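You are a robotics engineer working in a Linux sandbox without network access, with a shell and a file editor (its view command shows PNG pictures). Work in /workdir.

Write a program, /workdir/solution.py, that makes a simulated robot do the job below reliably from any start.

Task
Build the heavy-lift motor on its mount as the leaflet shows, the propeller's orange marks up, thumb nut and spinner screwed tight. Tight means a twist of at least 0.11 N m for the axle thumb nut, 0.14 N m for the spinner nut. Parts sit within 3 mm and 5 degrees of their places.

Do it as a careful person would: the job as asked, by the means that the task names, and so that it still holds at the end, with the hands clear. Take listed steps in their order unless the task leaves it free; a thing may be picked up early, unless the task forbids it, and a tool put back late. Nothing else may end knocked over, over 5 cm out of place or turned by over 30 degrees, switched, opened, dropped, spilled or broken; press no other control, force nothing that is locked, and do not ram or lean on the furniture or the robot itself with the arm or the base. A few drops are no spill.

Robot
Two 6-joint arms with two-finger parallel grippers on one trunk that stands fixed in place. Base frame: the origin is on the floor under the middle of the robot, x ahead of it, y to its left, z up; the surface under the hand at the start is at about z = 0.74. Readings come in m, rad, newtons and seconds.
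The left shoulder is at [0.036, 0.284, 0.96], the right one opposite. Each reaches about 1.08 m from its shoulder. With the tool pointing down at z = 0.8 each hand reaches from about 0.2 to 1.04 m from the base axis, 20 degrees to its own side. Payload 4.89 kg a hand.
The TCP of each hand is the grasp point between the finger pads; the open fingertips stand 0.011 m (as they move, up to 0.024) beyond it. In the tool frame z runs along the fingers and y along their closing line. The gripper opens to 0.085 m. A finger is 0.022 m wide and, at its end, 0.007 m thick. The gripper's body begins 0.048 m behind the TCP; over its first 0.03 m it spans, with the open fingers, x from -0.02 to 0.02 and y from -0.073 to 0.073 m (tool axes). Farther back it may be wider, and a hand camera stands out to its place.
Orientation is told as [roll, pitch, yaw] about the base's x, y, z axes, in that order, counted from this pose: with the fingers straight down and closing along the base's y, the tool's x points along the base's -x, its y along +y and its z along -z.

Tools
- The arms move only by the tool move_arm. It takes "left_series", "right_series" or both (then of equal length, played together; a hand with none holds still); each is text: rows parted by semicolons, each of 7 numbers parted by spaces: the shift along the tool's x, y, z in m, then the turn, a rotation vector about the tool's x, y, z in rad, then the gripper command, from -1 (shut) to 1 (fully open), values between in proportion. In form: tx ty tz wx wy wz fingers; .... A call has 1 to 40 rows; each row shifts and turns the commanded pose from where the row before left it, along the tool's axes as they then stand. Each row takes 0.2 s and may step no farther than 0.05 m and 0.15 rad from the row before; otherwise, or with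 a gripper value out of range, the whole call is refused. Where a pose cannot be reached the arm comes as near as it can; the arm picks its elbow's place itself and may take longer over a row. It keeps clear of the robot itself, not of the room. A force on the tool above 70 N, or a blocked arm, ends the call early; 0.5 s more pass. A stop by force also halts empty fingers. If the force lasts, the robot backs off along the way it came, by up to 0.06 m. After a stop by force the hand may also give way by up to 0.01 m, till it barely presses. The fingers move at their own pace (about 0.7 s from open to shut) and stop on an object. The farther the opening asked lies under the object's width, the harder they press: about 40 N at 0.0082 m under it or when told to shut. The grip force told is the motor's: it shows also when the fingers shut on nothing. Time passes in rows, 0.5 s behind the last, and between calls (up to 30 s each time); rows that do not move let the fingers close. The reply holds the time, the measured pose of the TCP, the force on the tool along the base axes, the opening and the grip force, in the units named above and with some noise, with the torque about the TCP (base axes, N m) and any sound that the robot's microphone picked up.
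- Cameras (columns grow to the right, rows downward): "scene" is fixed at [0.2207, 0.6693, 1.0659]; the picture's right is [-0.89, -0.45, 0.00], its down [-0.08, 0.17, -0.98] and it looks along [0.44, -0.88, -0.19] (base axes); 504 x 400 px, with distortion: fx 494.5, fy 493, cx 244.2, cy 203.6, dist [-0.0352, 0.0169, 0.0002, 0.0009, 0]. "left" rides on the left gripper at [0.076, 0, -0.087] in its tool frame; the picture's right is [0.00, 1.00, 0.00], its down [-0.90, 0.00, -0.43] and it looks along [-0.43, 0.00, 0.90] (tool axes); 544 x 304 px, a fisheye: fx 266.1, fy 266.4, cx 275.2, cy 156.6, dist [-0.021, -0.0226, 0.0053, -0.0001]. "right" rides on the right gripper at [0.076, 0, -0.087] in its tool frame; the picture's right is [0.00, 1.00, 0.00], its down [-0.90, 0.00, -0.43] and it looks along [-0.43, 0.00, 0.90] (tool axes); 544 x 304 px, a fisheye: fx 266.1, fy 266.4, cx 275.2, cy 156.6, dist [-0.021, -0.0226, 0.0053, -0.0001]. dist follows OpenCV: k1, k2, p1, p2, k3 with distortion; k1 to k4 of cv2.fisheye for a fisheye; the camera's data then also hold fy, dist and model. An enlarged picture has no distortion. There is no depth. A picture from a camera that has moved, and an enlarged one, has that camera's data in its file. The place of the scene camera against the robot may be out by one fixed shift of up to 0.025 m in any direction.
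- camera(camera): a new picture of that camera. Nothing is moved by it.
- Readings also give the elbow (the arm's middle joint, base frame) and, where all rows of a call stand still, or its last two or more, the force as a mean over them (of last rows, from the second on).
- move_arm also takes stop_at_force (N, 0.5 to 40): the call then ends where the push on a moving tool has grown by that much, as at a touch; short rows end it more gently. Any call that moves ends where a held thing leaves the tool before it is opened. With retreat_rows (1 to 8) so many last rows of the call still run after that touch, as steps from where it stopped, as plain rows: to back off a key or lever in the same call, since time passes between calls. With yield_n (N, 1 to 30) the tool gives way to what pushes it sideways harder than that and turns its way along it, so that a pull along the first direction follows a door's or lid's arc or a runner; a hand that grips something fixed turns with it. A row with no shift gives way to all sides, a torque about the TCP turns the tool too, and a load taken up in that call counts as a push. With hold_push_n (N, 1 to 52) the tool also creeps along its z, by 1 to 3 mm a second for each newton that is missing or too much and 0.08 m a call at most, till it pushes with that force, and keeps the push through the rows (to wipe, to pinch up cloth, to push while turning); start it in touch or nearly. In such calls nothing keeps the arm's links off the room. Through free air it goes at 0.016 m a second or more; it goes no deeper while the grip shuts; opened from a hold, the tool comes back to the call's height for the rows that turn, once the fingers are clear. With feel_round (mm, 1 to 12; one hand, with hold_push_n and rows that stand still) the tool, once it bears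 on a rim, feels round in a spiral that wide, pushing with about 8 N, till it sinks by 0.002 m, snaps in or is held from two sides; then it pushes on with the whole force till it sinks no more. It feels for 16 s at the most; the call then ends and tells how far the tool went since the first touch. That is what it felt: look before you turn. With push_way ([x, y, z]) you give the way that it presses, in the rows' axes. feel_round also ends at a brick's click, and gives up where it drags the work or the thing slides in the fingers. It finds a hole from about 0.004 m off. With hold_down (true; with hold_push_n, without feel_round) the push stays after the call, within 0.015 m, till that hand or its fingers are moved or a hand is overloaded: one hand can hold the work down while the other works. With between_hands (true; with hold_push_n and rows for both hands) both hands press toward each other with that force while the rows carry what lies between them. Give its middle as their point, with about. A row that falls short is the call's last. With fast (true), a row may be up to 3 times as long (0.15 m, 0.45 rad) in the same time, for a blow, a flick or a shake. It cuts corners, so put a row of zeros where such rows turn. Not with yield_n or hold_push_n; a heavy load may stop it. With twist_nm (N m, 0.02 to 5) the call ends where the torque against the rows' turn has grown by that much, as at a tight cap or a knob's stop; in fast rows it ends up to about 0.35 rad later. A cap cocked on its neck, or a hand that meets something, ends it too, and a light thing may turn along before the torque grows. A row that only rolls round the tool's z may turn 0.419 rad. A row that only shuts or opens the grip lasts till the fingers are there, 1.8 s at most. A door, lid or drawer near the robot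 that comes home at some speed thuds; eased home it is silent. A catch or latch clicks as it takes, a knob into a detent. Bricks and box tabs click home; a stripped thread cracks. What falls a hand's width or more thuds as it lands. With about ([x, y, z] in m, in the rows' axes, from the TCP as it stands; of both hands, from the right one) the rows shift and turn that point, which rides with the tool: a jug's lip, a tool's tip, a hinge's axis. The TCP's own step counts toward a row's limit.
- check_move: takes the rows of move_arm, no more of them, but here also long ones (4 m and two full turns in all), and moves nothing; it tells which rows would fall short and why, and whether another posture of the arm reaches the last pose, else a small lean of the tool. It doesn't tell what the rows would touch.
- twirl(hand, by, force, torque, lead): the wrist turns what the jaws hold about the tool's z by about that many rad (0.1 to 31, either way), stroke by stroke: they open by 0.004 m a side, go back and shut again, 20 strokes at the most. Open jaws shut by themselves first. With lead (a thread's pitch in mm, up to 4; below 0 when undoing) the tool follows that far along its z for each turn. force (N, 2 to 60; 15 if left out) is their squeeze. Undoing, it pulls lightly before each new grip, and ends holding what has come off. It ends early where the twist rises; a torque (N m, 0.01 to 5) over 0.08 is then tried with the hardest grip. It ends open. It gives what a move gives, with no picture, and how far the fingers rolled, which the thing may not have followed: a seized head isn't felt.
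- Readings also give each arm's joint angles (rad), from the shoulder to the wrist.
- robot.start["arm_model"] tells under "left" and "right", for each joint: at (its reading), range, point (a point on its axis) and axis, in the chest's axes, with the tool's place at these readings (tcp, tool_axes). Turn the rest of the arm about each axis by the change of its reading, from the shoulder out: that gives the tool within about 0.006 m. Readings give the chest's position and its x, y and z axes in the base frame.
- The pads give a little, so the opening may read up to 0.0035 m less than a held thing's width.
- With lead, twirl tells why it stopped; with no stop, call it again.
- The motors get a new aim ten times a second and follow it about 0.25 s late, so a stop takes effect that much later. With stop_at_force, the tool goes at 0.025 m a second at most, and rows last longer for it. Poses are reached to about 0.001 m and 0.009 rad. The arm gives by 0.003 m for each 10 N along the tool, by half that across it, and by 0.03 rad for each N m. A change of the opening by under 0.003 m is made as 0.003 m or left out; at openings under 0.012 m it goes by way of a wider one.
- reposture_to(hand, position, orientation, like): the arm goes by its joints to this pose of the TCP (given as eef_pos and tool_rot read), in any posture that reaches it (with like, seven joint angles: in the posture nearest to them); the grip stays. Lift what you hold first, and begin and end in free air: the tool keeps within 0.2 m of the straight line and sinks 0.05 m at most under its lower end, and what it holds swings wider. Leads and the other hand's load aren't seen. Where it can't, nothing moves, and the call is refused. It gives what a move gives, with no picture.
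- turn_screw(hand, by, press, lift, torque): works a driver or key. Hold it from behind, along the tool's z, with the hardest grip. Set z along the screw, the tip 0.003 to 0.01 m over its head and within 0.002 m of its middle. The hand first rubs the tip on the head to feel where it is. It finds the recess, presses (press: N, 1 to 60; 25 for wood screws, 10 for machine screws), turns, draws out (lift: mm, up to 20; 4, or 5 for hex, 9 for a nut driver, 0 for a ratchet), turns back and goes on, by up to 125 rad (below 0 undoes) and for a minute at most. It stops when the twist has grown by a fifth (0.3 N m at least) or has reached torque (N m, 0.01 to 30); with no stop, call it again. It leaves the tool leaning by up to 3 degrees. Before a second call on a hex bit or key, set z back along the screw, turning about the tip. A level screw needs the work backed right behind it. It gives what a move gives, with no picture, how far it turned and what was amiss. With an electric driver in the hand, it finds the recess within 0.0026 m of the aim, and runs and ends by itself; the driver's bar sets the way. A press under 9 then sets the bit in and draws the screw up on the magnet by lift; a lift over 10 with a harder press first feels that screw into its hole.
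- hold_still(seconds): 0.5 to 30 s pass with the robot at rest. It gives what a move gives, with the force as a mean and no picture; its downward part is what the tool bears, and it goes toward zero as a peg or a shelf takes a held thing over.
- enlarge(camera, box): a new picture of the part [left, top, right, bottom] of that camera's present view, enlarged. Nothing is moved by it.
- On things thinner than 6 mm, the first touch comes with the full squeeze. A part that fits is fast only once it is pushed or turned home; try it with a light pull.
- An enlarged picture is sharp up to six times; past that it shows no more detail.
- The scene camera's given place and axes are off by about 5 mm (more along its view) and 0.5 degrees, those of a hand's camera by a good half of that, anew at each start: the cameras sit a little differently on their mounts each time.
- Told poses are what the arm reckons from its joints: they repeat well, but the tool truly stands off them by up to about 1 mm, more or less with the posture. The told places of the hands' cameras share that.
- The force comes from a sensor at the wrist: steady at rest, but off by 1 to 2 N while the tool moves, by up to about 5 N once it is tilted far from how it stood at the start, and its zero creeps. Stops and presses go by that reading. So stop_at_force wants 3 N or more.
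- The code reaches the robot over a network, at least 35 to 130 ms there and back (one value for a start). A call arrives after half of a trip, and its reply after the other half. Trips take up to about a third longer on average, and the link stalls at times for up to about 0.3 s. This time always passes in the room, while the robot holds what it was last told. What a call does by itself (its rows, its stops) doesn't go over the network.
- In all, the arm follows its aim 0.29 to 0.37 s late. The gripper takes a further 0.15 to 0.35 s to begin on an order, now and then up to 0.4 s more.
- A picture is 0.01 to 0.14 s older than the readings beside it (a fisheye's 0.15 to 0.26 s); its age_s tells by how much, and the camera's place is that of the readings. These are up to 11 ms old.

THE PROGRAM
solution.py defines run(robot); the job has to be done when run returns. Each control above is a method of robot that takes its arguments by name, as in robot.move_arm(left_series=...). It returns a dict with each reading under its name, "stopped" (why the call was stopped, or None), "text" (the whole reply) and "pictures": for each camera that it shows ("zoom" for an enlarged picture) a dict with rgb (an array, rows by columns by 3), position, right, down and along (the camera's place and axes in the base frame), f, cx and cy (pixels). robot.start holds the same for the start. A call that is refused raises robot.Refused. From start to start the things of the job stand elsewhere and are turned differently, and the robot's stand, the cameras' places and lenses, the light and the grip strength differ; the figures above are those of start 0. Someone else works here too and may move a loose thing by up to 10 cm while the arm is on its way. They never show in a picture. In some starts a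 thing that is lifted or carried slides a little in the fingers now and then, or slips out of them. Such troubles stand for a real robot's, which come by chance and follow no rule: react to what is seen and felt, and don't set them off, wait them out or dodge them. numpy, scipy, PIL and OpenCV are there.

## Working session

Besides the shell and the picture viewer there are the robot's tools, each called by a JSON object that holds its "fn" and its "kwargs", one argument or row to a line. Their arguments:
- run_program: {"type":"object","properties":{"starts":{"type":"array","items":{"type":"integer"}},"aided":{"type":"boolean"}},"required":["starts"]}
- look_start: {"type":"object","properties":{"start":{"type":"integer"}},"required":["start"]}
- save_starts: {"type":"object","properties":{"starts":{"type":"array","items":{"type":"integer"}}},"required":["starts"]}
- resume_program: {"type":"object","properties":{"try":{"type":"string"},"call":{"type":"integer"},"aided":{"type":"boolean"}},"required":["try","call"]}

Start 0 reads:
time: 0.0
left_eef_pos: [0.5238, 0.2018, 1.0257]
left_tool_rot: [-0.002, -0.003, 0.002]
left_force: [0.0, 0.0, 0.0]
left_torque: [0.0, 0.0, 0.0]
left_finger_gap: 0.0853
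left_grip_force: 0.1
left_joint angles: [0.175, 0.047, 0.0, 1.827, 1.878, 1.571, 0.176]
left_elbow: [0.078, 0.41, 1.3851]
right_eef_pos: [0.5038, -0.2453, 1.0879]
right_tool_rot: [0.0, 0.0, 0.0]
right_force: [0.0, 0.0, 0.0]
right_torque: [0.0, 0.0, 0.0]
right_finger_gap: 0.0853
right_grip_force: 0.0
right_joint angles: [0.091, -0.072, 0.0, 1.782, 1.71, 1.571, 0.089]
right_elbow: [0.0291, -0.416, 1.3841]
chest position: [-0.0001, 0.0001, 0.9601]
chest axes: [[1.0, 0.0, 0.0], [0.0, 1.0, 0.0], [0.0, 0.0, 1.0]]
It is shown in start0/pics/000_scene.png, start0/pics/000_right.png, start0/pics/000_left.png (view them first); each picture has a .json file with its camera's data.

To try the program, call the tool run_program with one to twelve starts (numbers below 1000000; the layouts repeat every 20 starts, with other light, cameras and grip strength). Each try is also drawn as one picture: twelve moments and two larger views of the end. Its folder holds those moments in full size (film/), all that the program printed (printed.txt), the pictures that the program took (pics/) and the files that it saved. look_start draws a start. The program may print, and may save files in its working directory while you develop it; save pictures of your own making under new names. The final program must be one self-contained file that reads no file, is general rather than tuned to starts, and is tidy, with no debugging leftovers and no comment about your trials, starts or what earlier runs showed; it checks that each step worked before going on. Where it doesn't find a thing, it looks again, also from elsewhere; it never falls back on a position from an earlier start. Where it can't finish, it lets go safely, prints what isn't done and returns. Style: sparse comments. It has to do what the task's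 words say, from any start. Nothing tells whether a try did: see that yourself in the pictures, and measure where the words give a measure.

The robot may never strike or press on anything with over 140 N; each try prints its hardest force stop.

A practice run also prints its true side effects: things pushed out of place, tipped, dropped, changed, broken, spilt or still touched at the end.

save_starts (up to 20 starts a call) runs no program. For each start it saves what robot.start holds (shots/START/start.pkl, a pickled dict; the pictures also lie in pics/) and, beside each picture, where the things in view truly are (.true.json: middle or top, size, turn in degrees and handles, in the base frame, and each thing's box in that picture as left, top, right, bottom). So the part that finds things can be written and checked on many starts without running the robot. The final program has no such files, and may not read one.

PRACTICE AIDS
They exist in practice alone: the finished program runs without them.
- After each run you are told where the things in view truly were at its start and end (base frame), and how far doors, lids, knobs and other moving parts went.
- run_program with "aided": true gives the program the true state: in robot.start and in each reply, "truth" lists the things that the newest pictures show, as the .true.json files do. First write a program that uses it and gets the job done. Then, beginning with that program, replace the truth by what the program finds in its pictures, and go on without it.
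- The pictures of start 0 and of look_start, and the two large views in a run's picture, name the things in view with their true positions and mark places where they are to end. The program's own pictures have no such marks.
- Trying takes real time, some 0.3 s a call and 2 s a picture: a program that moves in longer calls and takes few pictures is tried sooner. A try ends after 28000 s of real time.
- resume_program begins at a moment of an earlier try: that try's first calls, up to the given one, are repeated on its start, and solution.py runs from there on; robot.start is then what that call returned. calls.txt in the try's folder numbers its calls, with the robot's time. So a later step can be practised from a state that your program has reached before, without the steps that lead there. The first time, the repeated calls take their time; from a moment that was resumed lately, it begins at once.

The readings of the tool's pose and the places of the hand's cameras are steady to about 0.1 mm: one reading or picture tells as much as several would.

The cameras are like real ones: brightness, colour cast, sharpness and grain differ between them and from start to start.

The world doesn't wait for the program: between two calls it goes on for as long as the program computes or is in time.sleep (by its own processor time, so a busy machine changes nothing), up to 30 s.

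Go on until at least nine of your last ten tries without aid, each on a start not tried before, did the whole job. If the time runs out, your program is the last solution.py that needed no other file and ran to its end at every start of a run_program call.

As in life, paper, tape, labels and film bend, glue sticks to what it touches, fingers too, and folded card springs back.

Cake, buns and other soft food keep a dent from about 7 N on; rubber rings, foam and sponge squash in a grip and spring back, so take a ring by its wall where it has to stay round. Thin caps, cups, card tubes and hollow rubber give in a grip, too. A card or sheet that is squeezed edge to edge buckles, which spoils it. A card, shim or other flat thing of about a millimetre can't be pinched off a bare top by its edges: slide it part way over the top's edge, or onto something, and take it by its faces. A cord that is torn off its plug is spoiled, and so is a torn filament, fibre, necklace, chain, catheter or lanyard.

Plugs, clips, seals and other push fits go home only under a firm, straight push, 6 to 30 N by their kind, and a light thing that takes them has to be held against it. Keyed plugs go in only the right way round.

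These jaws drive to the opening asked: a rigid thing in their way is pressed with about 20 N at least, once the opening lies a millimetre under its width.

```bash
cd /workdir; ls -laR . | head -50; cat start0/pics/*.json; nproc; free -g; python3 -c "import sys,numpy,scipy,cv2,PIL;print(sys.version,numpy.__version__,scipy.__version__,cv2.__version__,PIL.__version__)"
```

```text
.:
total 16
drwxr-xr-x  4 agent agent 4096 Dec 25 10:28 .
drwxr-xr-x 22 root  root  4096 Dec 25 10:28 ..
drwxr-xr-x  2 agent agent 4096 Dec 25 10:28 pics
drwxr-xr-x  3 agent agent 4096 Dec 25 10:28 start0

./pics:
total 8
drwxr-xr-x 2 agent agent 4096 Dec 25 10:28 .
drwxr-xr-x 4 agent agent 4096 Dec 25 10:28 ..

./start0:
total 12
drwxr-xr-x 3 agent agent 4096 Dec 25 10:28 .
drwxr-xr-x 4 agent agent 4096 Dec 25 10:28 ..
drwxr-xr-x 2 agent agent 4096 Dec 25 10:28 pics

./start0/pics:
total 716
drwxr-xr-x 2 agent agent   4096 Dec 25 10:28 .
drwxr-xr-x 3 agent agent   4096 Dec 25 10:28 ..
-rw-r--r-- 1 agent agent    267 Jan  1  1970 000_left.json
-rw-r--r-- 1 agent agent 197785 Jan  1  1970 000_left.png
-rw-r--r-- 1 agent agent    271 Jan  1  1970 000_right.json
-rw-r--r-- 1 agent agent 209549 Jan  1  1970 000_right.png
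-rw-r--r-- 1 agent agent    276 Jan  1  1970 000_scene.json
-rw-r--r-- 1 agent agent 295432 Jan  1  1970 000_scene.png
{"position": [0.447, 0.202, 1.1128], "right": [-0.0007, 1.0, -0.0012], "down": [0.901, 0.0011, 0.434], "along": [0.434, -0.0008, -0.901], "f": 266.1, "cx": 275.2, "cy": 156.6, "fy": 266.4, "dist": [-0.021, -0.0226, 0.0053, -0.0001], "model": "fisheye", "age_s": 0.18}{"position": [0.4268, -0.2451, 1.1745], "right": [0.0007, 1.0, -0.0], "down": [0.9022, -0.0006, 0.4311], "along": [0.4311, -0.0002, -0.9022], "f": 266.1, "cx": 275.2, "cy": 156.6, "fy": 266.4, "dist": [-0.021, -0.0226, 0.0053, -0.0001], "model": "fisheye", "age_s": 0.19}{"position": [0.2207, 0.6693, 1.0659], "right": [-0.8926, -0.4508, 0.0], "down": [-0.0837, 0.1658, -0.9826], "along": [0.443, -0.8771, -0.1857], "f": 494.5, "cx": 244.2, "cy": 203.6, "fy": 493.0, "dist": [-0.0352, 0.0169, 0.0002, 0.0009, 0], "model": "radial", "age_s": 0.094}2
               total        used        free      shared  buff/cache   available
Mem:               3           0           3           0           0           3
Swap:              0           0           0
3.13.15 (main, Aug  5 2026, 12:25:43) [GCC 15.3.0] 2.3.5 1.16.1 4.12.0 12.3.0
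```

View /workdir/start0/pics/000_scene.png

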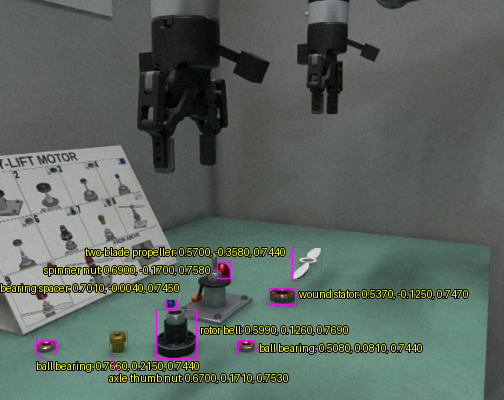

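View /workdir/start0/pics/000_right.png

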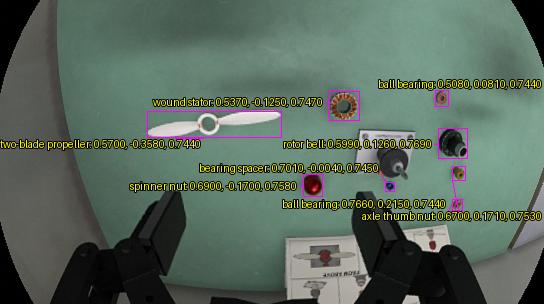

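View /workdir/start0/pics/000_left.png

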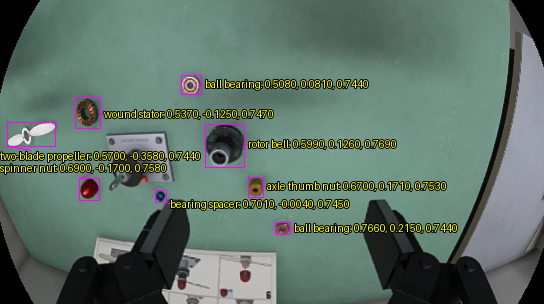

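{"fn": "save_starts", "kwargs": {
  "starts": [0,1,2,3,4,5,6,7,8,9,10,11,12,13,14,15,16,17,18,19]
}}

```text
shots/0: start.pkl, pics/000_scene.true.json, pics/000_right.true.json, pics/000_left.true.json
shots/1: start.pkl, pics/000_scene.true.json, pics/000_right.true.json, pics/000_left.true.json
shots/2: start.pkl, pics/000_scene.true.json, pics/000_right.true.json, pics/000_left.true.json
shots/3: start.pkl, pics/000_scene.true.json, pics/000_right.true.json, pics/000_left.true.json
shots/4: start.pkl, pics/000_scene.true.json, pics/000_right.true.json, pics/000_left.true.json
shots/5: start.pkl, pics/000_scene.true.json, pics/000_right.true.json, pics/000_left.true.json
shots/6: start.pkl, pics/000_scene.true.json, pics/000_right.true.json, pics/000_left.true.json
shots/7: start.pkl, pics/000_scene.true.json, pics/000_right.true.json, pics/000_left.true.json
shots/8: start.pkl, pics/000_scene.true.json, pics/000_right.true.json, pics/000_left.true.json
shots/9: start.pkl, pics/000_scene.true.json, pics/000_right.true.json, pics/000_left.true.json
shots/10: start.pkl, pics/000_scene.true.json, pics/000_right.true.json, pics/000_left.true.json
shots/11: start.pkl, pics/000_scene.true.json, pics/000_right.true.json, pics/000_left.true.json
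shots/12: start.pkl, pics/000_scene.true.json, pics/000_right.true.json, pics/000_left.true.json
shots/13: start.pkl, pics/000_scene.true.json, pics/000_right.true.json, pics/000_left.true.json
shots/14: start.pkl, pics/000_scene.true.json, pics/000_right.true.json, pics/000_left.true.json
shots/15: start.pkl, pics/000_scene.true.json, pics/000_right.true.json, pics/000_left.true.json
shots/16: start.pkl, pics/000_scene.true.json, pics/000_right.true.json, pics/000_left.true.json
shots/17: start.pkl, pics/000_scene.true.json, pics/000_right.true.json, pics/000_left.true.json
shots/18: start.pkl, pics/000_scene.true.json, pics/000_right.true.json, pics/000_left.true.json
shots/19: start.pkl, pics/000_scene.true.json, pics/000_right.true.json, pics/000_left.true.json
```

{"fn": "look_start", "kwargs": {
  "start": 1
}}

```text
time: 0.0
left_eef_pos: [0.5271, 0.1903, 1.1253]
left_tool_rot: [-0.002, 0.0, 0.002]
left_force: [0.0, 0.0, 0.0]
left_torque: [0.0, 0.0, 0.0]
left_finger_gap: 0.0851
left_grip_force: 0.1
left_joint angles: [0.197, 0.026, 0.0, 1.588, 1.616, 1.569, 0.197]
left_elbow: [0.0699, 0.411, 1.3851]
right_eef_pos: [0.6752, -0.3119, 1.0295]
right_tool_rot: [0.0, 0.002, 0.0]
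right_force: [0.0, 0.0, 0.0]
right_torque: [0.0, 0.0, 0.0]
right_finger_gap: 0.0851
right_grip_force: 0.1
right_joint angles: [-0.042, 0.311, 0.0, 1.501, 1.808, 1.571, -0.042]
right_elbow: [0.1901, -0.4181, 1.365]
chest position: [0.0, -0.0, 0.9601]
chest axes: [[1.0, 0.0004, 0.0], [-0.0004, 1.0, 0.0], [0.0, 0.0, 1.0]]
pictures: runs/002_start1/pics/000_scene.png, runs/002_start1/pics/000_right.png, runs/002_start1/pics/000_left.png
```

```bash
cd /workdir; cat shots/0/pics/000_left.true.json; echo; cat shots/0/pics/000_scene.true.json; echo; python3 -c "
import pickle
s=pickle.load(open('shots/0/start.pkl','rb'))
for k,v in s.items():
    if k=='pictures':
        for c,p in v.items(): print(c,{a:(b.shape if a=='rgb' else b) for a,b in p.items()})
    else: print(k,repr(v))
"
```

```text
{"time_s": 0.0, "things": [{"name": "wound stator", "centre": [0.537, -0.125, 0.747], "size": [0.048, 0.048, 0.014], "yaw": 132.0, "tilt": 0, "foot_top_z": [0.74, 0.754], "box": [75, 97, 100, 128]}, {"name": "ball bearing", "centre": [0.766, 0.215, 0.744], "size": [0.026, 0.026, 0.008], "yaw": 156.0, "tilt": 0, "foot_top_z": [0.74, 0.748], "box": [275, 222, 290, 234]}, {"name": "bearing spacer", "centre": [0.701, -0.004, 0.745], "size": [0.017, 0.017, 0.01], "yaw": -33.0, "tilt": 0, "foot_top_z": [0.74, 0.75], "box": [155, 190, 166, 202]}, {"name": "ball bearing", "centre": [0.508, 0.081, 0.744], "size": [0.026, 0.026, 0.008], "yaw": -27.0, "tilt": 0, "foot_top_z": [0.74, 0.748], "box": [181, 75, 201, 94]}, {"name": "rotor bell", "centre": [0.599, 0.126, 0.769], "size": [0.057, 0.057, 0.057], "yaw": 80.0, "tilt": 0, "foot_top_z": [0.74, 0.797], "box": [205, 124, 244, 167]}, {"name": "two-blade propeller", "centre": [0.57, -0.358, 0.744], "size": [0.254, 0.04, 0.008], "yaw": 98.0, "tilt":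 0, "foot_top_z": [0.74, 0.748], "box": [7, 122, 55, 146]}, {"name": "axle thumb nut", "centre": [0.67, 0.171, 0.753], "size": [0.023, 0.023, 0.026], "yaw": -62.0, "tilt": 0, "foot_top_z": [0.74, 0.765], "box": [248, 177, 263, 197]}, {"name": "spinner nut", "centre": [0.69, -0.17, 0.758], "size": [0.035, 0.035, 0.037], "yaw": 135.0, "tilt": 0, "foot_top_z": [0.74, 0.777], "box": [79, 178, 99, 200]}]}
{"time_s": 0.0, "things": [{"name": "wound stator", "centre": [0.537, -0.125, 0.747], "size": [0.048, 0.048, 0.014], "yaw": 132.0, "tilt": 0, "foot_top_z": [0.74, 0.754], "box": [269, 288, 295, 304]}, {"name": "ball bearing", "centre": [0.766, 0.215, 0.744], "size": [0.026, 0.026, 0.008], "yaw": 156.0, "tilt": 0, "foot_top_z": [0.74, 0.748], "box": [36, 340, 56, 353]}, {"name": "bearing spacer", "centre": [0.701, -0.004, 0.745], "size": [0.017, 0.017, 0.01], "yaw": -33.0, "tilt": 0, "foot_top_z": [0.74, 0.75], "box": [166, 299, 176, 308]}, {"name": "ball bearing", "centre": [0.508, 0.081, 0.744], "size": [0.026, 0.026, 0.008], "yaw": -27.0, "tilt": 0, "foot_top_z": [0.74, 0.748], "box": [238, 340, 255, 353]}, {"name": "rotor bell", "centre": [0.599, 0.126, 0.769], "size": [0.057, 0.057, 0.057], "yaw": 80.0, "tilt": 0, "foot_top_z": [0.74, 0.797], "box": [156, 309, 196, 358]}, {"name": "two-blade propeller", "centre": [0.57, -0.358, 0.744], "size": [0.254, 0.04, 0.008], "yaw": 98.0, "tilt": 0, "foot_top_z": [0.74, 0.748], "box": [292, 247, 321, 279]}, {"name": "axle thumb nut", "centre": [0.67, 0.171, 0.753], "size": [0.023, 0.023, 0.026], "yaw": -62.0, "tilt": 0, "foot_top_z": [0.74, 0.765], "box": [109, 331, 127, 353]}, {"name": "spinner nut", "centre": [0.69, -0.17, 0.758], "size": [0.035, 0.035, 0.037], "yaw": 135.0, "tilt": 0, "foot_top_z": [0.74, 0.777], "box": [217, 262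, 230, 278]}]}
stopped None
text 'time: 0.0\nleft_eef_pos: [0.5238, 0.2018, 1.0257]\nleft_tool_rot: [-0.002, -0.003, 0.002]\nleft_force: [0.0, 0.0, 0.0]\nleft_torque: [0.0, 0.0, 0.0]\nleft_finger_gap: 0.0853\nleft_grip_force: 0.1\nleft_joint angles: [0.175, 0.047, 0.0, 1.827, 1.878, 1.571, 0.176]\nleft_elbow: [0.078, 0.41, 1.3851]\nright_eef_pos: [0.5038, -0.2453, 1.0879]\nright_tool_rot: [0.0, 0.0, 0.0]\nright_force: [0.0, 0.0, 0.0]\nright_torque: [0.0, 0.0, 0.0]\nright_finger_gap: 0.0853\nright_grip_force: 0.0\nright_joint angles: [0.091, -0.072, 0.0, 1.782, 1.71, 1.571, 0.089]\nright_elbow: [0.0291, -0.416, 1.3841]\nchest position: [-0.0001, 0.0001, 0.9601]\nchest axes: [[1.0, 0.0, 0.0], [0.0, 1.0, 0.0], [0.0, 0.0, 1.0]]'
time 0.0
left_eef_pos [0.5238, 0.2018, 1.0257]
left_tool_rot [-0.002, -0.003, 0.002]
left_force [0.0, 0.0, 0.0]
left_torque [0.0, 0.0, 0.0]
left_finger_gap 0.0853
left_grip_force 0.1
left_joint angles [0.175, 0.047, 0.0, 1.827, 1.878, 1.571, 0.176]
left_elbow [0.078, 0.41, 1.3851]
right_eef_pos [0.5038, -0.2453, 1.0879]
right_tool_rot [0.0, 0.0, 0.0]
right_force [0.0, 0.0, 0.0]
right_torque [0.0, 0.0, 0.0]
right_finger_gap 0.0853
right_grip_force 0.0
right_joint angles [0.091, -0.072, 0.0, 1.782, 1.71, 1.571, 0.089]
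right_elbow [0.0291, -0.416, 1.3841]
chest position [-0.0001, 0.0001, 0.9601]
chest axes [[1.0, 0.0, 0.0], [0.0, 1.0, 0.0], [0.0, 0.0, 1.0]]
scene {'position': array([0.2207, 0.6693, 1.0659]), 'right': array([-0.8926, -0.4508,  0.    ]), 'down': array([-0.0837,  0.1658, -0.9826]), 'along': array([ 0.443 , -0.8771, -0.1857]), 'f': 494.5, 'cx': 244.2, 'cy': 203.6, 'fy': 493.0, 'dist': array([-0.0352,  0.0169,  0.0002,  0.0009,  0.    ]), 'model': 'radial', 'age_s': 0.094, 'rgb': (400, 504, 3)}
right {'position': array([ 0.4268, -0.2451,  1.1745]), 'right': array([ 7.e-04,  1.e+00, -0.e+00]), 'down': array([ 9.022e-01, -6.000e-04,  4.311e-01]), 'along': array([ 4.311e-01, -2.000e-04, -9.022e-01]), 'f': 266.1, 'cx': 275.2, 'cy': 156.6, 'fy': 266.4, 'dist': array([-0.021 , -0.0226,  0.0053, -0.0001]), 'model': 'fisheye', 'age_s': 0.19, 'rgb': (304, 544, 3)}
left {'position': array([0.447 , 0.202 , 1.1128]), 'right': array([-7.0e-04,  1.0e+00, -1.2e-03]), 'down': array([0.901 , 0.0011, 0.434 ]), 'along': array([ 4.34e-01, -8.00e-04, -9.01e-01]), 'f': 266.1, 'cx': 275.2, 'cy': 156.6, 'fy': 266.4, 'dist': array([-0.021 , -0.0226,  0.0053, -0.0001]), 'model': 'fisheye', 'age_s': 0.18, 'rgb': (304, 544, 3)}
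arm_model {'left': {'at': [0.17488, 0.04677, 0.0, 1.82719, 1.87745, 1.57045, 0.1761], 'range': [[-2.96706, 2.96706], [-1.65806, 1.95477], [0.0, 0.0], [0.03491, 2.86234], [-1.15192, 4.76475], [-2.96706, 2.96706], [-3.05433, 3.05433]], 'point': [[0.06, 0.42, 0.0], [0.036, 0.2841, 0.0], [0.036, 0.2841, 0.0], [0.0784, 0.4096, 0.4245], [0.4468, 0.3445, 0.3075], [0.4247, 0.2195, 0.3075], [0.5235, 0.202, 0.2078]], 'axis': [[0.0, 0.0, -1.0], [0.1741, 0.9847, 0.0], [0.0, 0.0, 0.0], [0.1741, 0.9847, 0.0], [-0.1741, -0.9847, 0.0], [0.9847, -0.1741, 0.0034], [-0.0033, 0.001, 1.0]], 'slides': [False, False, False, False, False, False, False], 'tcp': [0.5239, 0.2018, 0.0658], 'tool_axes': [[-1.0, -0.0012, -0.0033], [-0.0012, 1.0, -0.001], [0.0033, -0.001, -1.0]]}, 'right': {'at': [0.08988, -0.07191, 0.0, 1.78146, 1.70972, 1.57062, 0.08988], 'range': [[-2.96706, 2.96706], [-1.65806, 1.95477], [0.0, 0.0], [0.03491, 2.86234], [-1.15192, 4.76475], [-2.96706, 2.96706], [-3.05433, 3.05433]], 'point': [[0.06, -0.42, 0.0], [0.0476, -0.2826, 0.0], [0.0476, -0.2826, 0.0], [0.029, -0.4158, 0.4239], [0.4156, -0.3809, 0.3697], [0.4042, -0.2544, 0.3697], [0.5038, -0.2454, 0.2698]], 'axis': [[0.0, 0.0, 1.0], [-0.0898, 0.996, 0.0], [0.0, 0.0, 0.0], [-0.0898, 0.996, 0.0], [0.0898, -0.996, 0.0], [-0.996, -0.0898, -0.0003], [0.0003, 0.0003, -1.0]], 'slides': [False, False, False, False, False, False, False], 'tcp': [0.5039, -0.2454, 0.1277], 'tool_axes': [[-1.0, -0.0001, -0.0003], [-0.0001, 1.0, 0.0003], [0.0003, 0.0003, -1.0]]}}
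```

View /workdir/runs/002_start1/pics/000_scene.png

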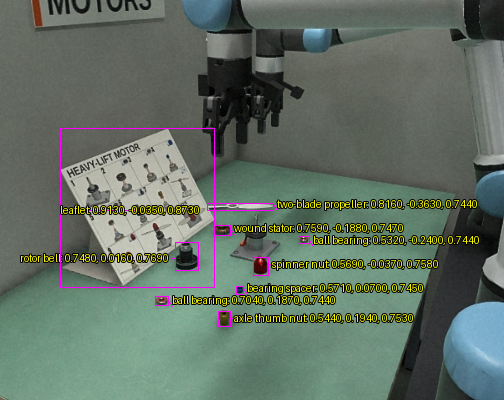

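View /workdir/runs/002_start1/pics/000_right.png

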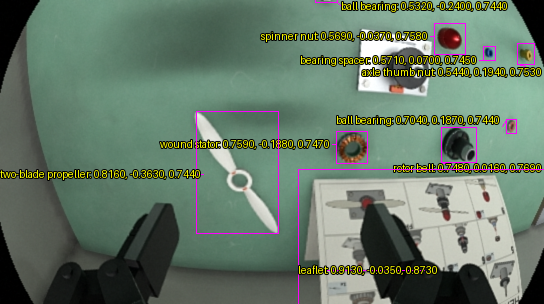

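```bash
cd /workdir; mkdir -p dev; cat > dev/mont.py <<'E'
import pickle,json,numpy as np,cv2
for cam in ['scene','left','right']:
    ims=[]
    for s in range(20):
        d=pickle.load(open(f'shots/{s}/start.pkl','rb'))
        im=d['pictures'][cam]['rgb'][...,::-1].copy()
        cv2.putText(im,str(s),(10,30),0,1,(0,255,255),2)
        ims.append(im)
    print(cam,set(i.shape for i in ims))
    m=np.vstack([np.hstack(ims[i*4:i*4+4]) for i in range(5)])
    cv2.imwrite(f'dev/m_{cam}.png',m)
for s in range(20):
    T={}
    for cam in ['scene','left','right']:
        for t in json.load(open(f'shots/{s}/pics/000_{cam}.true.json'))['things']:
            T[(t['name'],tuple(t['centre']))]=t
    d=pickle.load(open(f'shots/{s}/start.pkl','rb'))
    print(s,d['left_eef_pos'],d['right_eef_pos'],d['chest position'], d['pictures']['scene']['position'])
    for k in sorted(T): print('    ',k,T[k]['size'],T[k]['yaw'],T[k]['tilt'],{a:b for a,b in T[k].items() if a not in('name','centre','size','yaw','tilt','box')})
E
python3 dev/mont.py
```

```text
scene {(400, 504, 3)}
left {(304, 544, 3)}
right {(304, 544, 3)}
0 [0.5238, 0.2018, 1.0257] [0.5038, -0.2453, 1.0879] [-0.0001, 0.0001, 0.9601] [0.2207 0.6693 1.0659]
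     ('axle thumb nut', (0.67, 0.171, 0.753)) [0.023, 0.023, 0.026] -62.0 0 {'foot_top_z': [0.74, 0.765]}
     ('ball bearing', (0.508, 0.081, 0.744)) [0.026, 0.026, 0.008] -27.0 0 {'foot_top_z': [0.74, 0.748]}
     ('ball bearing', (0.766, 0.215, 0.744)) [0.026, 0.026, 0.008] 156.0 0 {'foot_top_z': [0.74, 0.748]}
     ('bearing spacer', (0.701, -0.004, 0.745)) [0.017, 0.017, 0.01] -33.0 0 {'foot_top_z': [0.74, 0.75]}
     ('rotor bell', (0.599, 0.126, 0.769)) [0.057, 0.057, 0.057] 80.0 0 {'foot_top_z': [0.74, 0.797]}
     ('spinner nut', (0.69, -0.17, 0.758)) [0.035, 0.035, 0.037] 135.0 0 {'foot_top_z': [0.74, 0.777]}
     ('two-blade propeller', (0.57, -0.358, 0.744)) [0.254, 0.04, 0.008] 98.0 0 {'foot_top_z': [0.74, 0.748]}
     ('wound stator', (0.537, -0.125, 0.747)) [0.048, 0.048, 0.014] 132.0 0 {'foot_top_z': [0.74, 0.754]}
1 [0.5271, 0.1903, 1.1253] [0.6752, -0.3119, 1.0295] [0.0, -0.0, 0.9601] [0.1031 0.9657 1.3617]
     ('axle thumb nut', (0.544, 0.194, 0.753)) [0.023, 0.023, 0.026] 165.0 0 {'foot_top_z': [0.74, 0.765]}
     ('ball bearing', (0.532, -0.24, 0.744)) [0.026, 0.026, 0.008] 170.0 0 {'foot_top_z': [0.74, 0.748]}
     ('ball bearing', (0.704, 0.187, 0.744)) [0.026, 0.026, 0.008] -12.0 0 {'foot_top_z': [0.74, 0.748]}
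     ('bearing spacer', (0.571, 0.07, 0.745)) [0.017, 0.017, 0.01] -161.0 0 {'foot_top_z': [0.74, 0.75]}
     ('leaflet', (0.913, -0.035, 0.873)) [0.42, 0.193, 0.265] -90.0 0 {'foot_top_z': [0.74, 1.005]}
     ('rotor bell', (0.748, 0.016, 0.769)) [0.057, 0.057, 0.057] 73.0 0 {'foot_top_z': [0.74, 0.797]}
     ('spinner nut', (0.569, -0.037, 0.758)) [0.035, 0.035, 0.037] -47.0 0 {'foot_top_z': [0.74, 0.777]}
     ('two-blade propeller', (0.816, -0.363, 0.744)) [0.254, 0.04, 0.008] -150.0 0 {'foot_top_z': [0.74, 0.748]}
     ('wound stator', (0.759, -0.188, 0.747)) [0.048, 0.048, 0.014] -93.0 0 {'foot_top_z': [0.74, 0.754]}
2 [0.5384, 0.1556, 1.0785] [0.6742, -0.4068, 1.0375] [0.0002, -0.0001, 0.9601] [0.0924 0.5888 1.2623]
     ('axle thumb nut', (0.419, -0.031, 0.753)) [0.023, 0.023, 0.026] 112.0 0 {'foot_top_z': [0.74, 0.765]}
     ('ball bearing', (0.541, 0.048, 0.744)) [0.026, 0.026, 0.008] 72.0 0 {'foot_top_z': [0.74, 0.748]}
     ('ball bearing', (0.711, 0.096, 0.744)) [0.026, 0.026, 0.008] 154.0 0 {'foot_top_z': [0.74, 0.748]}
     ('bearing spacer', (0.413, 0.176, 0.745)) [0.017, 0.017, 0.01] 128.0 0 {'foot_top_z': [0.74, 0.75]}
     ('leaflet', (0.925, -0.132, 0.873)) [0.42, 0.193, 0.265] -90.0 0 {'foot_top_z': [0.74, 1.005]}
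     ('rotor bell', (0.687, 0.012, 0.769)) [0.057, 0.057, 0.057] 54.0 0 {'foot_top_z': [0.74, 0.797]}
     ('spinner nut', (0.768, -0.21, 0.758)) [0.035, 0.035, 0.037] 176.0 0 {'foot_top_z': [0.74, 0.777]}
     ('two-blade propeller', (0.635, -0.367, 0.744)) [0.254, 0.04, 0.008] 165.0 0 {'foot_top_z': [0.74, 0.748]}
     ('wound stator', (0.54, -0.173, 0.747)) [0.048, 0.048, 0.014] -164.0 0 {'foot_top_z': [0.74, 0.754]}
3 [0.6132, 0.3093, 1.0538] [0.6022, -0.1386, 1.0769] [0.0001, 0.0002, 0.9599] [0.1302 0.9562 1.3728]
     ('axle thumb nut', (0.66, 0.093, 0.753)) [0.023, 0.023, 0.026] 22.0 0 {'foot_top_z': [0.74, 0.765]}
     ('ball bearing', (0.535, 0.092, 0.744)) [0.026, 0.026, 0.008] 161.0 0 {'foot_top_z': [0.74, 0.748]}
     ('ball bearing', (0.66, 0.192, 0.744)) [0.026, 0.026, 0.008] 42.0 0 {'foot_top_z': [0.74, 0.748]}
     ('bearing spacer', (0.743, 0.164, 0.745)) [0.017, 0.017, 0.01] -65.0 0 {'foot_top_z': [0.74, 0.75]}
     ('leaflet', (0.935, 0.024, 0.873)) [0.42, 0.193, 0.265] -101.0 0 {'foot_top_z': [0.74, 1.005]}
     ('rotor bell', (0.785, -0.279, 0.769)) [0.057, 0.057, 0.057] 132.0 0 {'foot_top_z': [0.74, 0.797]}
     ('spinner nut', (0.615, -0.057, 0.758)) [0.035, 0.035, 0.037] 1.0 0 {'foot_top_z': [0.74, 0.777]}
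     ('two-blade propeller', (0.685, -0.334, 0.744)) [0.254, 0.04, 0.008] -87.0 0 {'foot_top_z': [0.74, 0.748]}
     ('wound stator', (0.71, 0.285, 0.747)) [0.048, 0.048, 0.014] -11.0 0 {'foot_top_z': [0.74, 0.754]}
4 [0.522, 0.2056, 1.0978] [0.5278, -0.1885, 1.0223] [-0.0001, -0.0, 0.9599] [0.1616 0.5983 1.1364]
     ('axle thumb nut', (0.603, 0.035, 0.753)) [0.023, 0.023, 0.026] 20.0 0 {'foot_top_z': [0.74, 0.765]}
     ('ball bearing', (0.572, 0.109, 0.744)) [0.026, 0.026, 0.008] 144.0 0 {'foot_top_z': [0.74, 0.748]}
     ('ball bearing', (0.604, 0.164, 0.744)) [0.026, 0.026, 0.008] -51.0 0 {'foot_top_z': [0.74, 0.748]}
     ('bearing spacer', (0.755, -0.019, 0.745)) [0.017, 0.017, 0.01] 59.0 0 {'foot_top_z': [0.74, 0.75]}
     ('rotor bell', (0.628, -0.096, 0.769)) [0.057, 0.057, 0.057] 46.0 0 {'foot_top_z': [0.74, 0.797]}
     ('spinner nut', (0.752, -0.084, 0.758)) [0.035, 0.035, 0.037] -104.0 0 {'foot_top_z': [0.74, 0.777]}
     ('two-blade propeller', (0.818, -0.026, 0.744)) [0.254, 0.04, 0.008] -90.0 0 {'foot_top_z': [0.74, 0.748]}
     ('wound stator', (0.676, 0.135, 0.747)) [0.048, 0.048, 0.014] 155.0 0 {'foot_top_z': [0.74, 0.754]}
5 [0.5525, 0.2511, 1.1132] [0.5628, -0.3022, 1.0316] [-0.0001, 0.0, 0.96] [0.3052 0.7112 1.1402]
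     ('axle thumb nut', (0.651, 0.053, 0.753)) [0.023, 0.023, 0.026] 30.0 0 {'foot_top_z': [0.74, 0.765]}
     ('ball bearing', (0.611, 0.001, 0.744)) [0.026, 0.026, 0.008] 38.0 0 {'foot_top_z': [0.74, 0.748]}
     ('ball bearing', (0.732, -0.219, 0.744)) [0.026, 0.026, 0.008] -145.0 0 {'foot_top_z': [0.74, 0.748]}
     ('bearing spacer', (0.738, 0.109, 0.745)) [0.017, 0.017, 0.01] -87.0 0 {'foot_top_z': [0.74, 0.75]}
     ('rotor bell', (0.537, -0.216, 0.769)) [0.057, 0.057, 0.057] 57.0 0 {'foot_top_z': [0.74, 0.797]}
     ('spinner nut', (0.773, -0.133, 0.758)) [0.035, 0.035, 0.037] -150.0 0 {'foot_top_z': [0.74, 0.777]}
     ('two-blade propeller', (0.673, -0.397, 0.744)) [0.254, 0.04, 0.008] 122.0 0 {'foot_top_z': [0.74, 0.748]}
     ('wound stator', (0.516, -0.083, 0.747)) [0.048, 0.048, 0.014] -122.0 0 {'foot_top_z': [0.74, 0.754]}
6 [0.5377, 0.1589, 1.0461] [0.5828, -0.293, 1.1122] [0.0001, 0.0, 0.96] [-0.0858  0.6198  1.194 ]
     ('axle thumb nut', (0.73, 0.053, 0.753)) [0.023, 0.023, 0.026] 88.0 0 {'foot_top_z': [0.74, 0.765]}
     ('ball bearing', (0.572, 0.047, 0.744)) [0.026, 0.026, 0.008] -110.0 0 {'foot_top_z': [0.74, 0.748]}
     ('ball bearing', (0.696, 0.215, 0.744)) [0.026, 0.026, 0.008] -124.0 0 {'foot_top_z': [0.74, 0.748]}
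     ('bearing spacer', (0.636, -0.123, 0.745)) [0.017, 0.017, 0.01] 14.0 0 {'foot_top_z': [0.74, 0.75]}
     ('rotor bell', (0.424, -0.24, 0.769)) [0.057, 0.057, 0.057] 12.0 0 {'foot_top_z': [0.74, 0.797]}
     ('spinner nut', (0.693, -0.32, 0.758)) [0.035, 0.035, 0.037] 9.0 0 {'foot_top_z': [0.74, 0.777]}
     ('two-blade propeller', (0.791, -0.271, 0.744)) [0.254, 0.04, 0.008] 87.0 0 {'foot_top_z': [0.74, 0.748]}
     ('wound stator', (0.76, 0.292, 0.747)) [0.048, 0.048, 0.014] -20.0 0 {'foot_top_z': [0.74, 0.754]}
7 [0.6271, 0.1416, 1.0714] [0.5707, -0.3664, 1.0607] [0.0, 0.0, 0.9599] [0.1142 0.813  1.3657]
     ('axle thumb nut', (0.802, -0.007, 0.753)) [0.023, 0.023, 0.026] 87.0 0 {'foot_top_z': [0.74, 0.765]}
     ('ball bearing', (0.61, 0.069, 0.744)) [0.026, 0.026, 0.008] 108.0 0 {'foot_top_z': [0.74, 0.748]}
     ('ball bearing', (0.798, -0.06, 0.744)) [0.026, 0.026, 0.008] 136.0 0 {'foot_top_z': [0.74, 0.748]}
     ('bearing spacer', (0.56, -0.127, 0.745)) [0.017, 0.017, 0.01] 18.0 0 {'foot_top_z': [0.74, 0.75]}
     ('rotor bell', (0.738, -0.235, 0.769)) [0.057, 0.057, 0.057] 115.0 0 {'foot_top_z': [0.74, 0.797]}
     ('spinner nut', (0.822, -0.247, 0.758)) [0.035, 0.035, 0.037] -98.0 0 {'foot_top_z': [0.74, 0.777]}
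     ('two-blade propeller', (0.535, -0.404, 0.744)) [0.254, 0.04, 0.008] 131.0 0 {'foot_top_z': [0.74, 0.748]}
     ('wound stator', (0.606, -0.203, 0.747)) [0.048, 0.048, 0.014] 43.0 0 {'foot_top_z': [0.74, 0.754]}
8 [0.5577, 0.2186, 1.1154] [0.4981, -0.2566, 1.1039] [-0.0, 0.0001, 0.9601] [0.41   0.689  1.2078]
     ('axle thumb nut', (0.879, 0.104, 0.753)) [0.023, 0.023, 0.026] -169.0 0 {'foot_top_z': [0.74, 0.765]}
     ('ball bearing', (0.643, 0.218, 0.744)) [0.026, 0.026, 0.008] -18.0 0 {'foot_top_z': [0.74, 0.748]}
     ('ball bearing', (0.833, -0.086, 0.744)) [0.026, 0.026, 0.008] -92.0 0 {'foot_top_z': [0.74, 0.748]}
     ('bearing spacer', (0.851, 0.186, 0.745)) [0.017, 0.017, 0.01] -5.0 0 {'foot_top_z': [0.74, 0.75]}
     ('rotor bell', (0.62, -0.108, 0.769)) [0.057, 0.057, 0.057] 170.0 0 {'foot_top_z': [0.74, 0.797]}
     ('spinner nut', (0.63, -0.198, 0.758)) [0.035, 0.035, 0.037] 71.0 0 {'foot_top_z': [0.74, 0.777]}
     ('two-blade propeller', (0.739, -0.401, 0.744)) [0.254, 0.04, 0.008] 179.0 0 {'foot_top_z': [0.74, 0.748]}
     ('wound stator', (0.742, -0.167, 0.747)) [0.048, 0.048, 0.014] 34.0 0 {'foot_top_z': [0.74, 0.754]}
9 [0.5873, 0.2596, 1.0806] [0.5087, -0.2339, 1.0866] [0.0, 0.0001, 0.9601] [0.0372 0.5369 1.0737]
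     ('axle thumb nut', (0.708, -0.126, 0.753)) [0.023, 0.023, 0.026] -80.0 0 {'foot_top_z': [0.74, 0.765]}
     ('ball bearing', (0.604, -0.016, 0.744)) [0.026, 0.026, 0.008] 121.0 0 {'foot_top_z': [0.74, 0.748]}
     ('ball bearing', (0.607, 0.038, 0.744)) [0.026, 0.026, 0.008] -6.0 0 {'foot_top_z': [0.74, 0.748]}
     ('bearing spacer', (0.551, 0.197, 0.745)) [0.017, 0.017, 0.01] 160.0 0 {'foot_top_z': [0.74, 0.75]}
     ('rotor bell', (0.598, -0.15, 0.769)) [0.057, 0.057, 0.057] 90.0 0 {'foot_top_z': [0.74, 0.797]}
     ('spinner nut', (0.804, -0.104, 0.758)) [0.035, 0.035, 0.037] -62.0 0 {'foot_top_z': [0.74, 0.777]}
     ('two-blade propeller', (0.685, -0.351, 0.744)) [0.254, 0.04, 0.008] -99.0 0 {'foot_top_z': [0.74, 0.748]}
     ('wound stator', (0.766, 0.005, 0.747)) [0.048, 0.048, 0.014] 117.0 0 {'foot_top_z': [0.74, 0.754]}
10 [0.5342, 0.1704, 1.099] [0.5373, -0.2575, 1.097] [-0.0001, 0.0, 0.9601] [-0.0733  0.605   1.2661]
     ('axle thumb nut', (0.624, 0.081, 0.753)) [0.023, 0.023, 0.026] 91.0 0 {'foot_top_z': [0.74, 0.765]}
     ('ball bearing', (0.545, 0.293, 0.744)) [0.026, 0.026, 0.008] 73.0 0 {'foot_top_z': [0.74, 0.748]}
     ('ball bearing', (0.76, 0.22, 0.744)) [0.026, 0.026, 0.008] -82.0 0 {'foot_top_z': [0.74, 0.748]}
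     ('bearing spacer', (0.524, -0.097, 0.745)) [0.017, 0.017, 0.01] -170.0 0 {'foot_top_z': [0.74, 0.75]}
     ('rotor bell', (0.733, -0.144, 0.769)) [0.057, 0.057, 0.057] -7.0 0 {'foot_top_z': [0.74, 0.797]}
     ('spinner nut', (0.571, -0.161, 0.758)) [0.035, 0.035, 0.037] -120.0 0 {'foot_top_z': [0.74, 0.777]}
     ('two-blade propeller', (0.741, -0.334, 0.744)) [0.254, 0.04, 0.008] -111.0 0 {'foot_top_z': [0.74, 0.748]}
     ('wound stator', (0.433, 0.18, 0.747)) [0.048, 0.048, 0.014] -157.0 0 {'foot_top_z': [0.74, 0.754]}
11 [0.5998, 0.3787, 1.0285] [0.5702, -0.2037, 1.0841] [0.0, -0.0001, 0.9602] [-0.0891  0.9193  1.4034]
     ('axle thumb nut', (0.577, 0.138, 0.753)) [0.023, 0.023, 0.026] -105.0 0 {'foot_top_z': [0.74, 0.765]}
     ('ball bearing', (0.528, 0.14, 0.744)) [0.026, 0.026, 0.008] 9.0 0 {'foot_top_z': [0.74, 0.748]}
     ('ball bearing', (0.749, 0.062, 0.744)) [0.026, 0.026, 0.008] -16.0 0 {'foot_top_z': [0.74, 0.748]}
     ('bearing spacer', (0.695, -0.005, 0.745)) [0.017, 0.017, 0.01] -29.0 0 {'foot_top_z': [0.74, 0.75]}
     ('rotor bell', (0.559, -0.078, 0.769)) [0.057, 0.057, 0.057] -18.0 0 {'foot_top_z': [0.74, 0.797]}
     ('spinner nut', (0.54, 0.068, 0.758)) [0.035, 0.035, 0.037] 121.0 0 {'foot_top_z': [0.74, 0.777]}
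     ('two-blade propeller', (0.674, -0.174, 0.744)) [0.254, 0.04, 0.008] 78.0 0 {'foot_top_z': [0.74, 0.748]}
     ('wound stator', (0.619, 0.235, 0.747)) [0.048, 0.048, 0.014] -101.0 0 {'foot_top_z': [0.74, 0.754]}
12 [0.5924, 0.2202, 1.0641] [0.571, -0.2485, 1.0585] [-0.0001, -0.0, 0.9599] [0.1728 0.5785 1.1442]
     ('axle thumb nut', (0.754, 0.071, 0.753)) [0.023, 0.023, 0.026] 100.0 0 {'foot_top_z': [0.74, 0.765]}
     ('ball bearing', (0.579, 0.101, 0.744)) [0.026, 0.026, 0.008] -32.0 0 {'foot_top_z': [0.74, 0.748]}
     ('ball bearing', (0.666, 0.185, 0.744)) [0.026, 0.026, 0.008] 92.0 0 {'foot_top_z': [0.74, 0.748]}
     ('bearing spacer', (0.682, 0.014, 0.745)) [0.017, 0.017, 0.01] 14.0 0 {'foot_top_z': [0.74, 0.75]}
     ('rotor bell', (0.689, 0.085, 0.769)) [0.057, 0.057, 0.057] -170.0 0 {'foot_top_z': [0.74, 0.797]}
     ('spinner nut', (0.739, -0.268, 0.758)) [0.035, 0.035, 0.037] 82.0 0 {'foot_top_z': [0.74, 0.777]}
     ('two-blade propeller', (0.636, -0.404, 0.744)) [0.254, 0.04, 0.008] -29.0 0 {'foot_top_z': [0.74, 0.748]}
     ('wound stator', (0.627, -0.236, 0.747)) [0.048, 0.048, 0.014] -90.0 0 {'foot_top_z': [0.74, 0.754]}
13 [0.534, 0.1718, 1.1135] [0.5809, -0.3367, 1.1167] [-0.0, -0.0, 0.9601] [0.098  0.5968 1.1818]
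     ('axle thumb nut', (0.668, 0.164, 0.753)) [0.023, 0.023, 0.026] -170.0 0 {'foot_top_z': [0.74, 0.765]}
     ('ball bearing', (0.632, 0.103, 0.744)) [0.026, 0.026, 0.008] 33.0 0 {'foot_top_z': [0.74, 0.748]}
     ('ball bearing', (0.706, 0.087, 0.744)) [0.026, 0.026, 0.008] -160.0 0 {'foot_top_z': [0.74, 0.748]}
     ('bearing spacer', (0.473, 0.031, 0.745)) [0.017, 0.017, 0.01] 3.0 0 {'foot_top_z': [0.74, 0.75]}
     ('rotor bell', (0.46, -0.199, 0.769)) [0.057, 0.057, 0.057] -101.0 0 {'foot_top_z': [0.74, 0.797]}
     ('spinner nut', (0.784, -0.435, 0.758)) [0.035, 0.035, 0.037] -63.0 0 {'foot_top_z': [0.74, 0.777]}
     ('two-blade propeller', (0.657, -0.252, 0.744)) [0.254, 0.04, 0.008] -147.0 0 {'foot_top_z': [0.74, 0.748]}
     ('wound stator', (0.543, -0.021, 0.747)) [0.048, 0.048, 0.014] 35.0 0 {'foot_top_z': [0.74, 0.754]}
14 [0.6042, 0.2087, 1.0539] [0.5324, -0.2751, 1.071] [-0.0001, 0.0001, 0.9601] [0.1028 0.5313 1.25  ]
     ('axle thumb nut', (0.764, -0.038, 0.753)) [0.023, 0.023, 0.026] 66.0 0 {'foot_top_z': [0.74, 0.765]}
     ('ball bearing', (0.602, -0.005, 0.744)) [0.026, 0.026, 0.008] -127.0 0 {'foot_top_z': [0.74, 0.748]}
     ('ball bearing', (0.659, 0.184, 0.744)) [0.026, 0.026, 0.008] -23.0 0 {'foot_top_z': [0.74, 0.748]}
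     ('bearing spacer', (0.7, -0.005, 0.745)) [0.017, 0.017, 0.01] 85.0 0 {'foot_top_z': [0.74, 0.75]}
     ('rotor bell', (0.508, -0.257, 0.769)) [0.057, 0.057, 0.057] 14.0 0 {'foot_top_z': [0.74, 0.797]}
     ('spinner nut', (0.753, -0.245, 0.758)) [0.035, 0.035, 0.037] -87.0 0 {'foot_top_z': [0.74, 0.777]}
     ('two-blade propeller', (0.678, -0.457, 0.744)) [0.254, 0.04, 0.008] 129.0 0 {'foot_top_z': [0.74, 0.748]}
     ('wound stator', (0.659, -0.176, 0.747)) [0.048, 0.048, 0.014] -89.0 0 {'foot_top_z': [0.74, 0.754]}
15 [0.5998, 0.3988, 1.1249] [0.5818, -0.1175, 1.0353] [-0.0, 0.0, 0.9601] [0.3306 0.8523 1.1301]
     ('axle thumb nut', (0.577, 0.16, 0.753)) [0.023, 0.023, 0.026] 108.0 0 {'foot_top_z': [0.74, 0.765]}
     ('ball bearing', (0.512, 0.079, 0.744)) [0.026, 0.026, 0.008] -41.0 0 {'foot_top_z': [0.74, 0.748]}
     ('ball bearing', (0.59, 0.284, 0.744)) [0.026, 0.026, 0.008] 83.0 0 {'foot_top_z': [0.74, 0.748]}
     ('bearing spacer', (0.663, 0.157, 0.745)) [0.017, 0.017, 0.01] 70.0 0 {'foot_top_z': [0.74, 0.75]}
     ('leaflet', (0.926, 0.092, 0.873)) [0.42, 0.193, 0.265] -88.0 0 {'foot_top_z': [0.74, 1.005]}
     ('rotor bell', (0.659, -0.141, 0.769)) [0.057, 0.057, 0.057] 29.0 0 {'foot_top_z': [0.74, 0.797]}
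     ('spinner nut', (0.536, -0.035, 0.758)) [0.035, 0.035, 0.037] 152.0 0 {'foot_top_z': [0.74, 0.777]}
     ('two-blade propeller', (0.731, 0.131, 0.744)) [0.254, 0.04, 0.008] -86.0 0 {'foot_top_z': [0.74, 0.748]}
     ('wound stator', (0.499, 0.179, 0.747)) [0.048, 0.048, 0.014] 178.0 0 {'foot_top_z': [0.74, 0.754]}
16 [0.4899, 0.3583, 1.1227] [0.5817, -0.1437, 1.0578] [-0.0002, 0.0, 0.9598] [0.1732 0.6606 1.2147]
     ('axle thumb nut', (0.776, 0.27, 0.753)) [0.023, 0.023, 0.026] 9.0 0 {'foot_top_z': [0.74, 0.765]}
     ('ball bearing', (0.746, 0.092, 0.744)) [0.026, 0.026, 0.008] -133.0 0 {'foot_top_z': [0.74, 0.748]}
     ('ball bearing', (0.841, -0.144, 0.744)) [0.026, 0.026, 0.008] -108.0 0 {'foot_top_z': [0.74, 0.748]}
     ('bearing spacer', (0.736, 0.169, 0.745)) [0.017, 0.017, 0.01] -5.0 0 {'foot_top_z': [0.74, 0.75]}
     ('rotor bell', (0.654, -0.263, 0.769)) [0.057, 0.057, 0.057] -167.0 0 {'foot_top_z': [0.74, 0.797]}
     ('spinner nut', (0.548, 0.02, 0.758)) [0.035, 0.035, 0.037] 5.0 0 {'foot_top_z': [0.74, 0.777]}
     ('two-blade propeller', (0.731, -0.079, 0.744)) [0.254, 0.04, 0.008] -98.0 0 {'foot_top_z': [0.74, 0.748]}
     ('wound stator', (0.6, 0.28, 0.747)) [0.048, 0.048, 0.014] 156.0 0 {'foot_top_z': [0.74, 0.754]}
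17 [0.5425, 0.1412, 1.0928] [0.587, -0.3354, 1.0625] [-0.0001, -0.0002, 0.9599] [0.3254 0.6051 1.211 ]
     ('axle thumb nut', (0.667, 0.07, 0.753)) [0.023, 0.023, 0.026] 37.0 0 {'foot_top_z': [0.74, 0.765]}
     ('ball bearing', (0.571, -0.064, 0.744)) [0.026, 0.026, 0.008] -49.0 0 {'foot_top_z': [0.74, 0.748]}
     ('ball bearing', (0.821, 0.199, 0.744)) [0.026, 0.026, 0.008] -56.0 0 {'foot_top_z': [0.74, 0.748]}
     ('bearing spacer', (0.711, 0.055, 0.745)) [0.017, 0.017, 0.01] 45.0 0 {'foot_top_z': [0.74, 0.75]}
     ('rotor bell', (0.745, -0.283, 0.769)) [0.057, 0.057, 0.057] 85.0 0 {'foot_top_z': [0.74, 0.797]}
     ('spinner nut', (0.697, -0.172, 0.758)) [0.035, 0.035, 0.037] -145.0 0 {'foot_top_z': [0.74, 0.777]}
     ('two-blade propeller', (0.724, -0.466, 0.744)) [0.254, 0.04, 0.008] 163.0 0 {'foot_top_z': [0.74, 0.748]}
     ('wound stator', (0.828, -0.186, 0.747)) [0.048, 0.048, 0.014] 20.0 0 {'foot_top_z': [0.74, 0.754]}
18 [0.5478, 0.1193, 1.0422] [0.5418, -0.3423, 1.0446] [0.0, 0.0001, 0.96] [0.1694 0.5468 1.2627]
     ('axle thumb nut', (0.692, -0.235, 0.753)) [0.023, 0.023, 0.026] 139.0 0 {'foot_top_z': [0.74, 0.765]}
     ('ball bearing', (0.436, 0.118, 0.744)) [0.026, 0.026, 0.008] -48.0 0 {'foot_top_z': [0.74, 0.748]}
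     ('ball bearing', (0.706, 0.235, 0.744)) [0.026, 0.026, 0.008] 8.0 0 {'foot_top_z': [0.74, 0.748]}
     ('bearing spacer', (0.828, -0.07, 0.745)) [0.017, 0.017, 0.01] -33.0 0 {'foot_top_z': [0.74, 0.75]}
     ('rotor bell', (0.624, -0.179, 0.769)) [0.057, 0.057, 0.057] -5.0 0 {'foot_top_z': [0.74, 0.797]}
     ('spinner nut', (0.798, -0.156, 0.758)) [0.035, 0.035, 0.037] 168.0 0 {'foot_top_z': [0.74, 0.777]}
     ('two-blade propeller', (0.569, -0.466, 0.744)) [0.254, 0.04, 0.008] 1.0 0 {'foot_top_z': [0.74, 0.748]}
     ('wound stator', (0.582, -0.004, 0.747)) [0.048, 0.048, 0.014] 102.0 0 {'foot_top_z': [0.74, 0.754]}
19 [0.6424, 0.471, 1.1273] [0.5339, -0.1706, 1.0312] [-0.0002, 0.0001, 0.96] [0.1971 0.8433 1.2509]
     ('axle thumb nut', (0.699, 0.259, 0.753)) [0.023, 0.023, 0.026] 16.0 0 {'foot_top_z': [0.74, 0.765]}
     ('ball bearing', (0.469, 0.217, 0.744)) [0.026, 0.026, 0.008] 166.0 0 {'foot_top_z': [0.74, 0.748]}
     ('ball bearing', (0.683, 0.348, 0.744)) [0.026, 0.026, 0.008] 169.0 0 {'foot_top_z': [0.74, 0.748]}
     ('bearing spacer', (0.513, 0.142, 0.745)) [0.017, 0.017, 0.01] 92.0 0 {'foot_top_z': [0.74, 0.75]}
     ('rotor bell', (0.511, -0.055, 0.769)) [0.057, 0.057, 0.057] 54.0 0 {'foot_top_z': [0.74, 0.797]}
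     ('spinner nut', (0.617, 0.111, 0.758)) [0.035, 0.035, 0.037] -59.0 0 {'foot_top_z': [0.74, 0.777]}
     ('two-blade propeller', (0.687, -0.356, 0.744)) [0.254, 0.04, 0.008] 57.0 0 {'foot_top_z': [0.74, 0.748]}
     ('wound stator', (0.725, 0.179, 0.747)) [0.048, 0.048, 0.014] 155.0 0 {'foot_top_z': [0.74, 0.754]}
```

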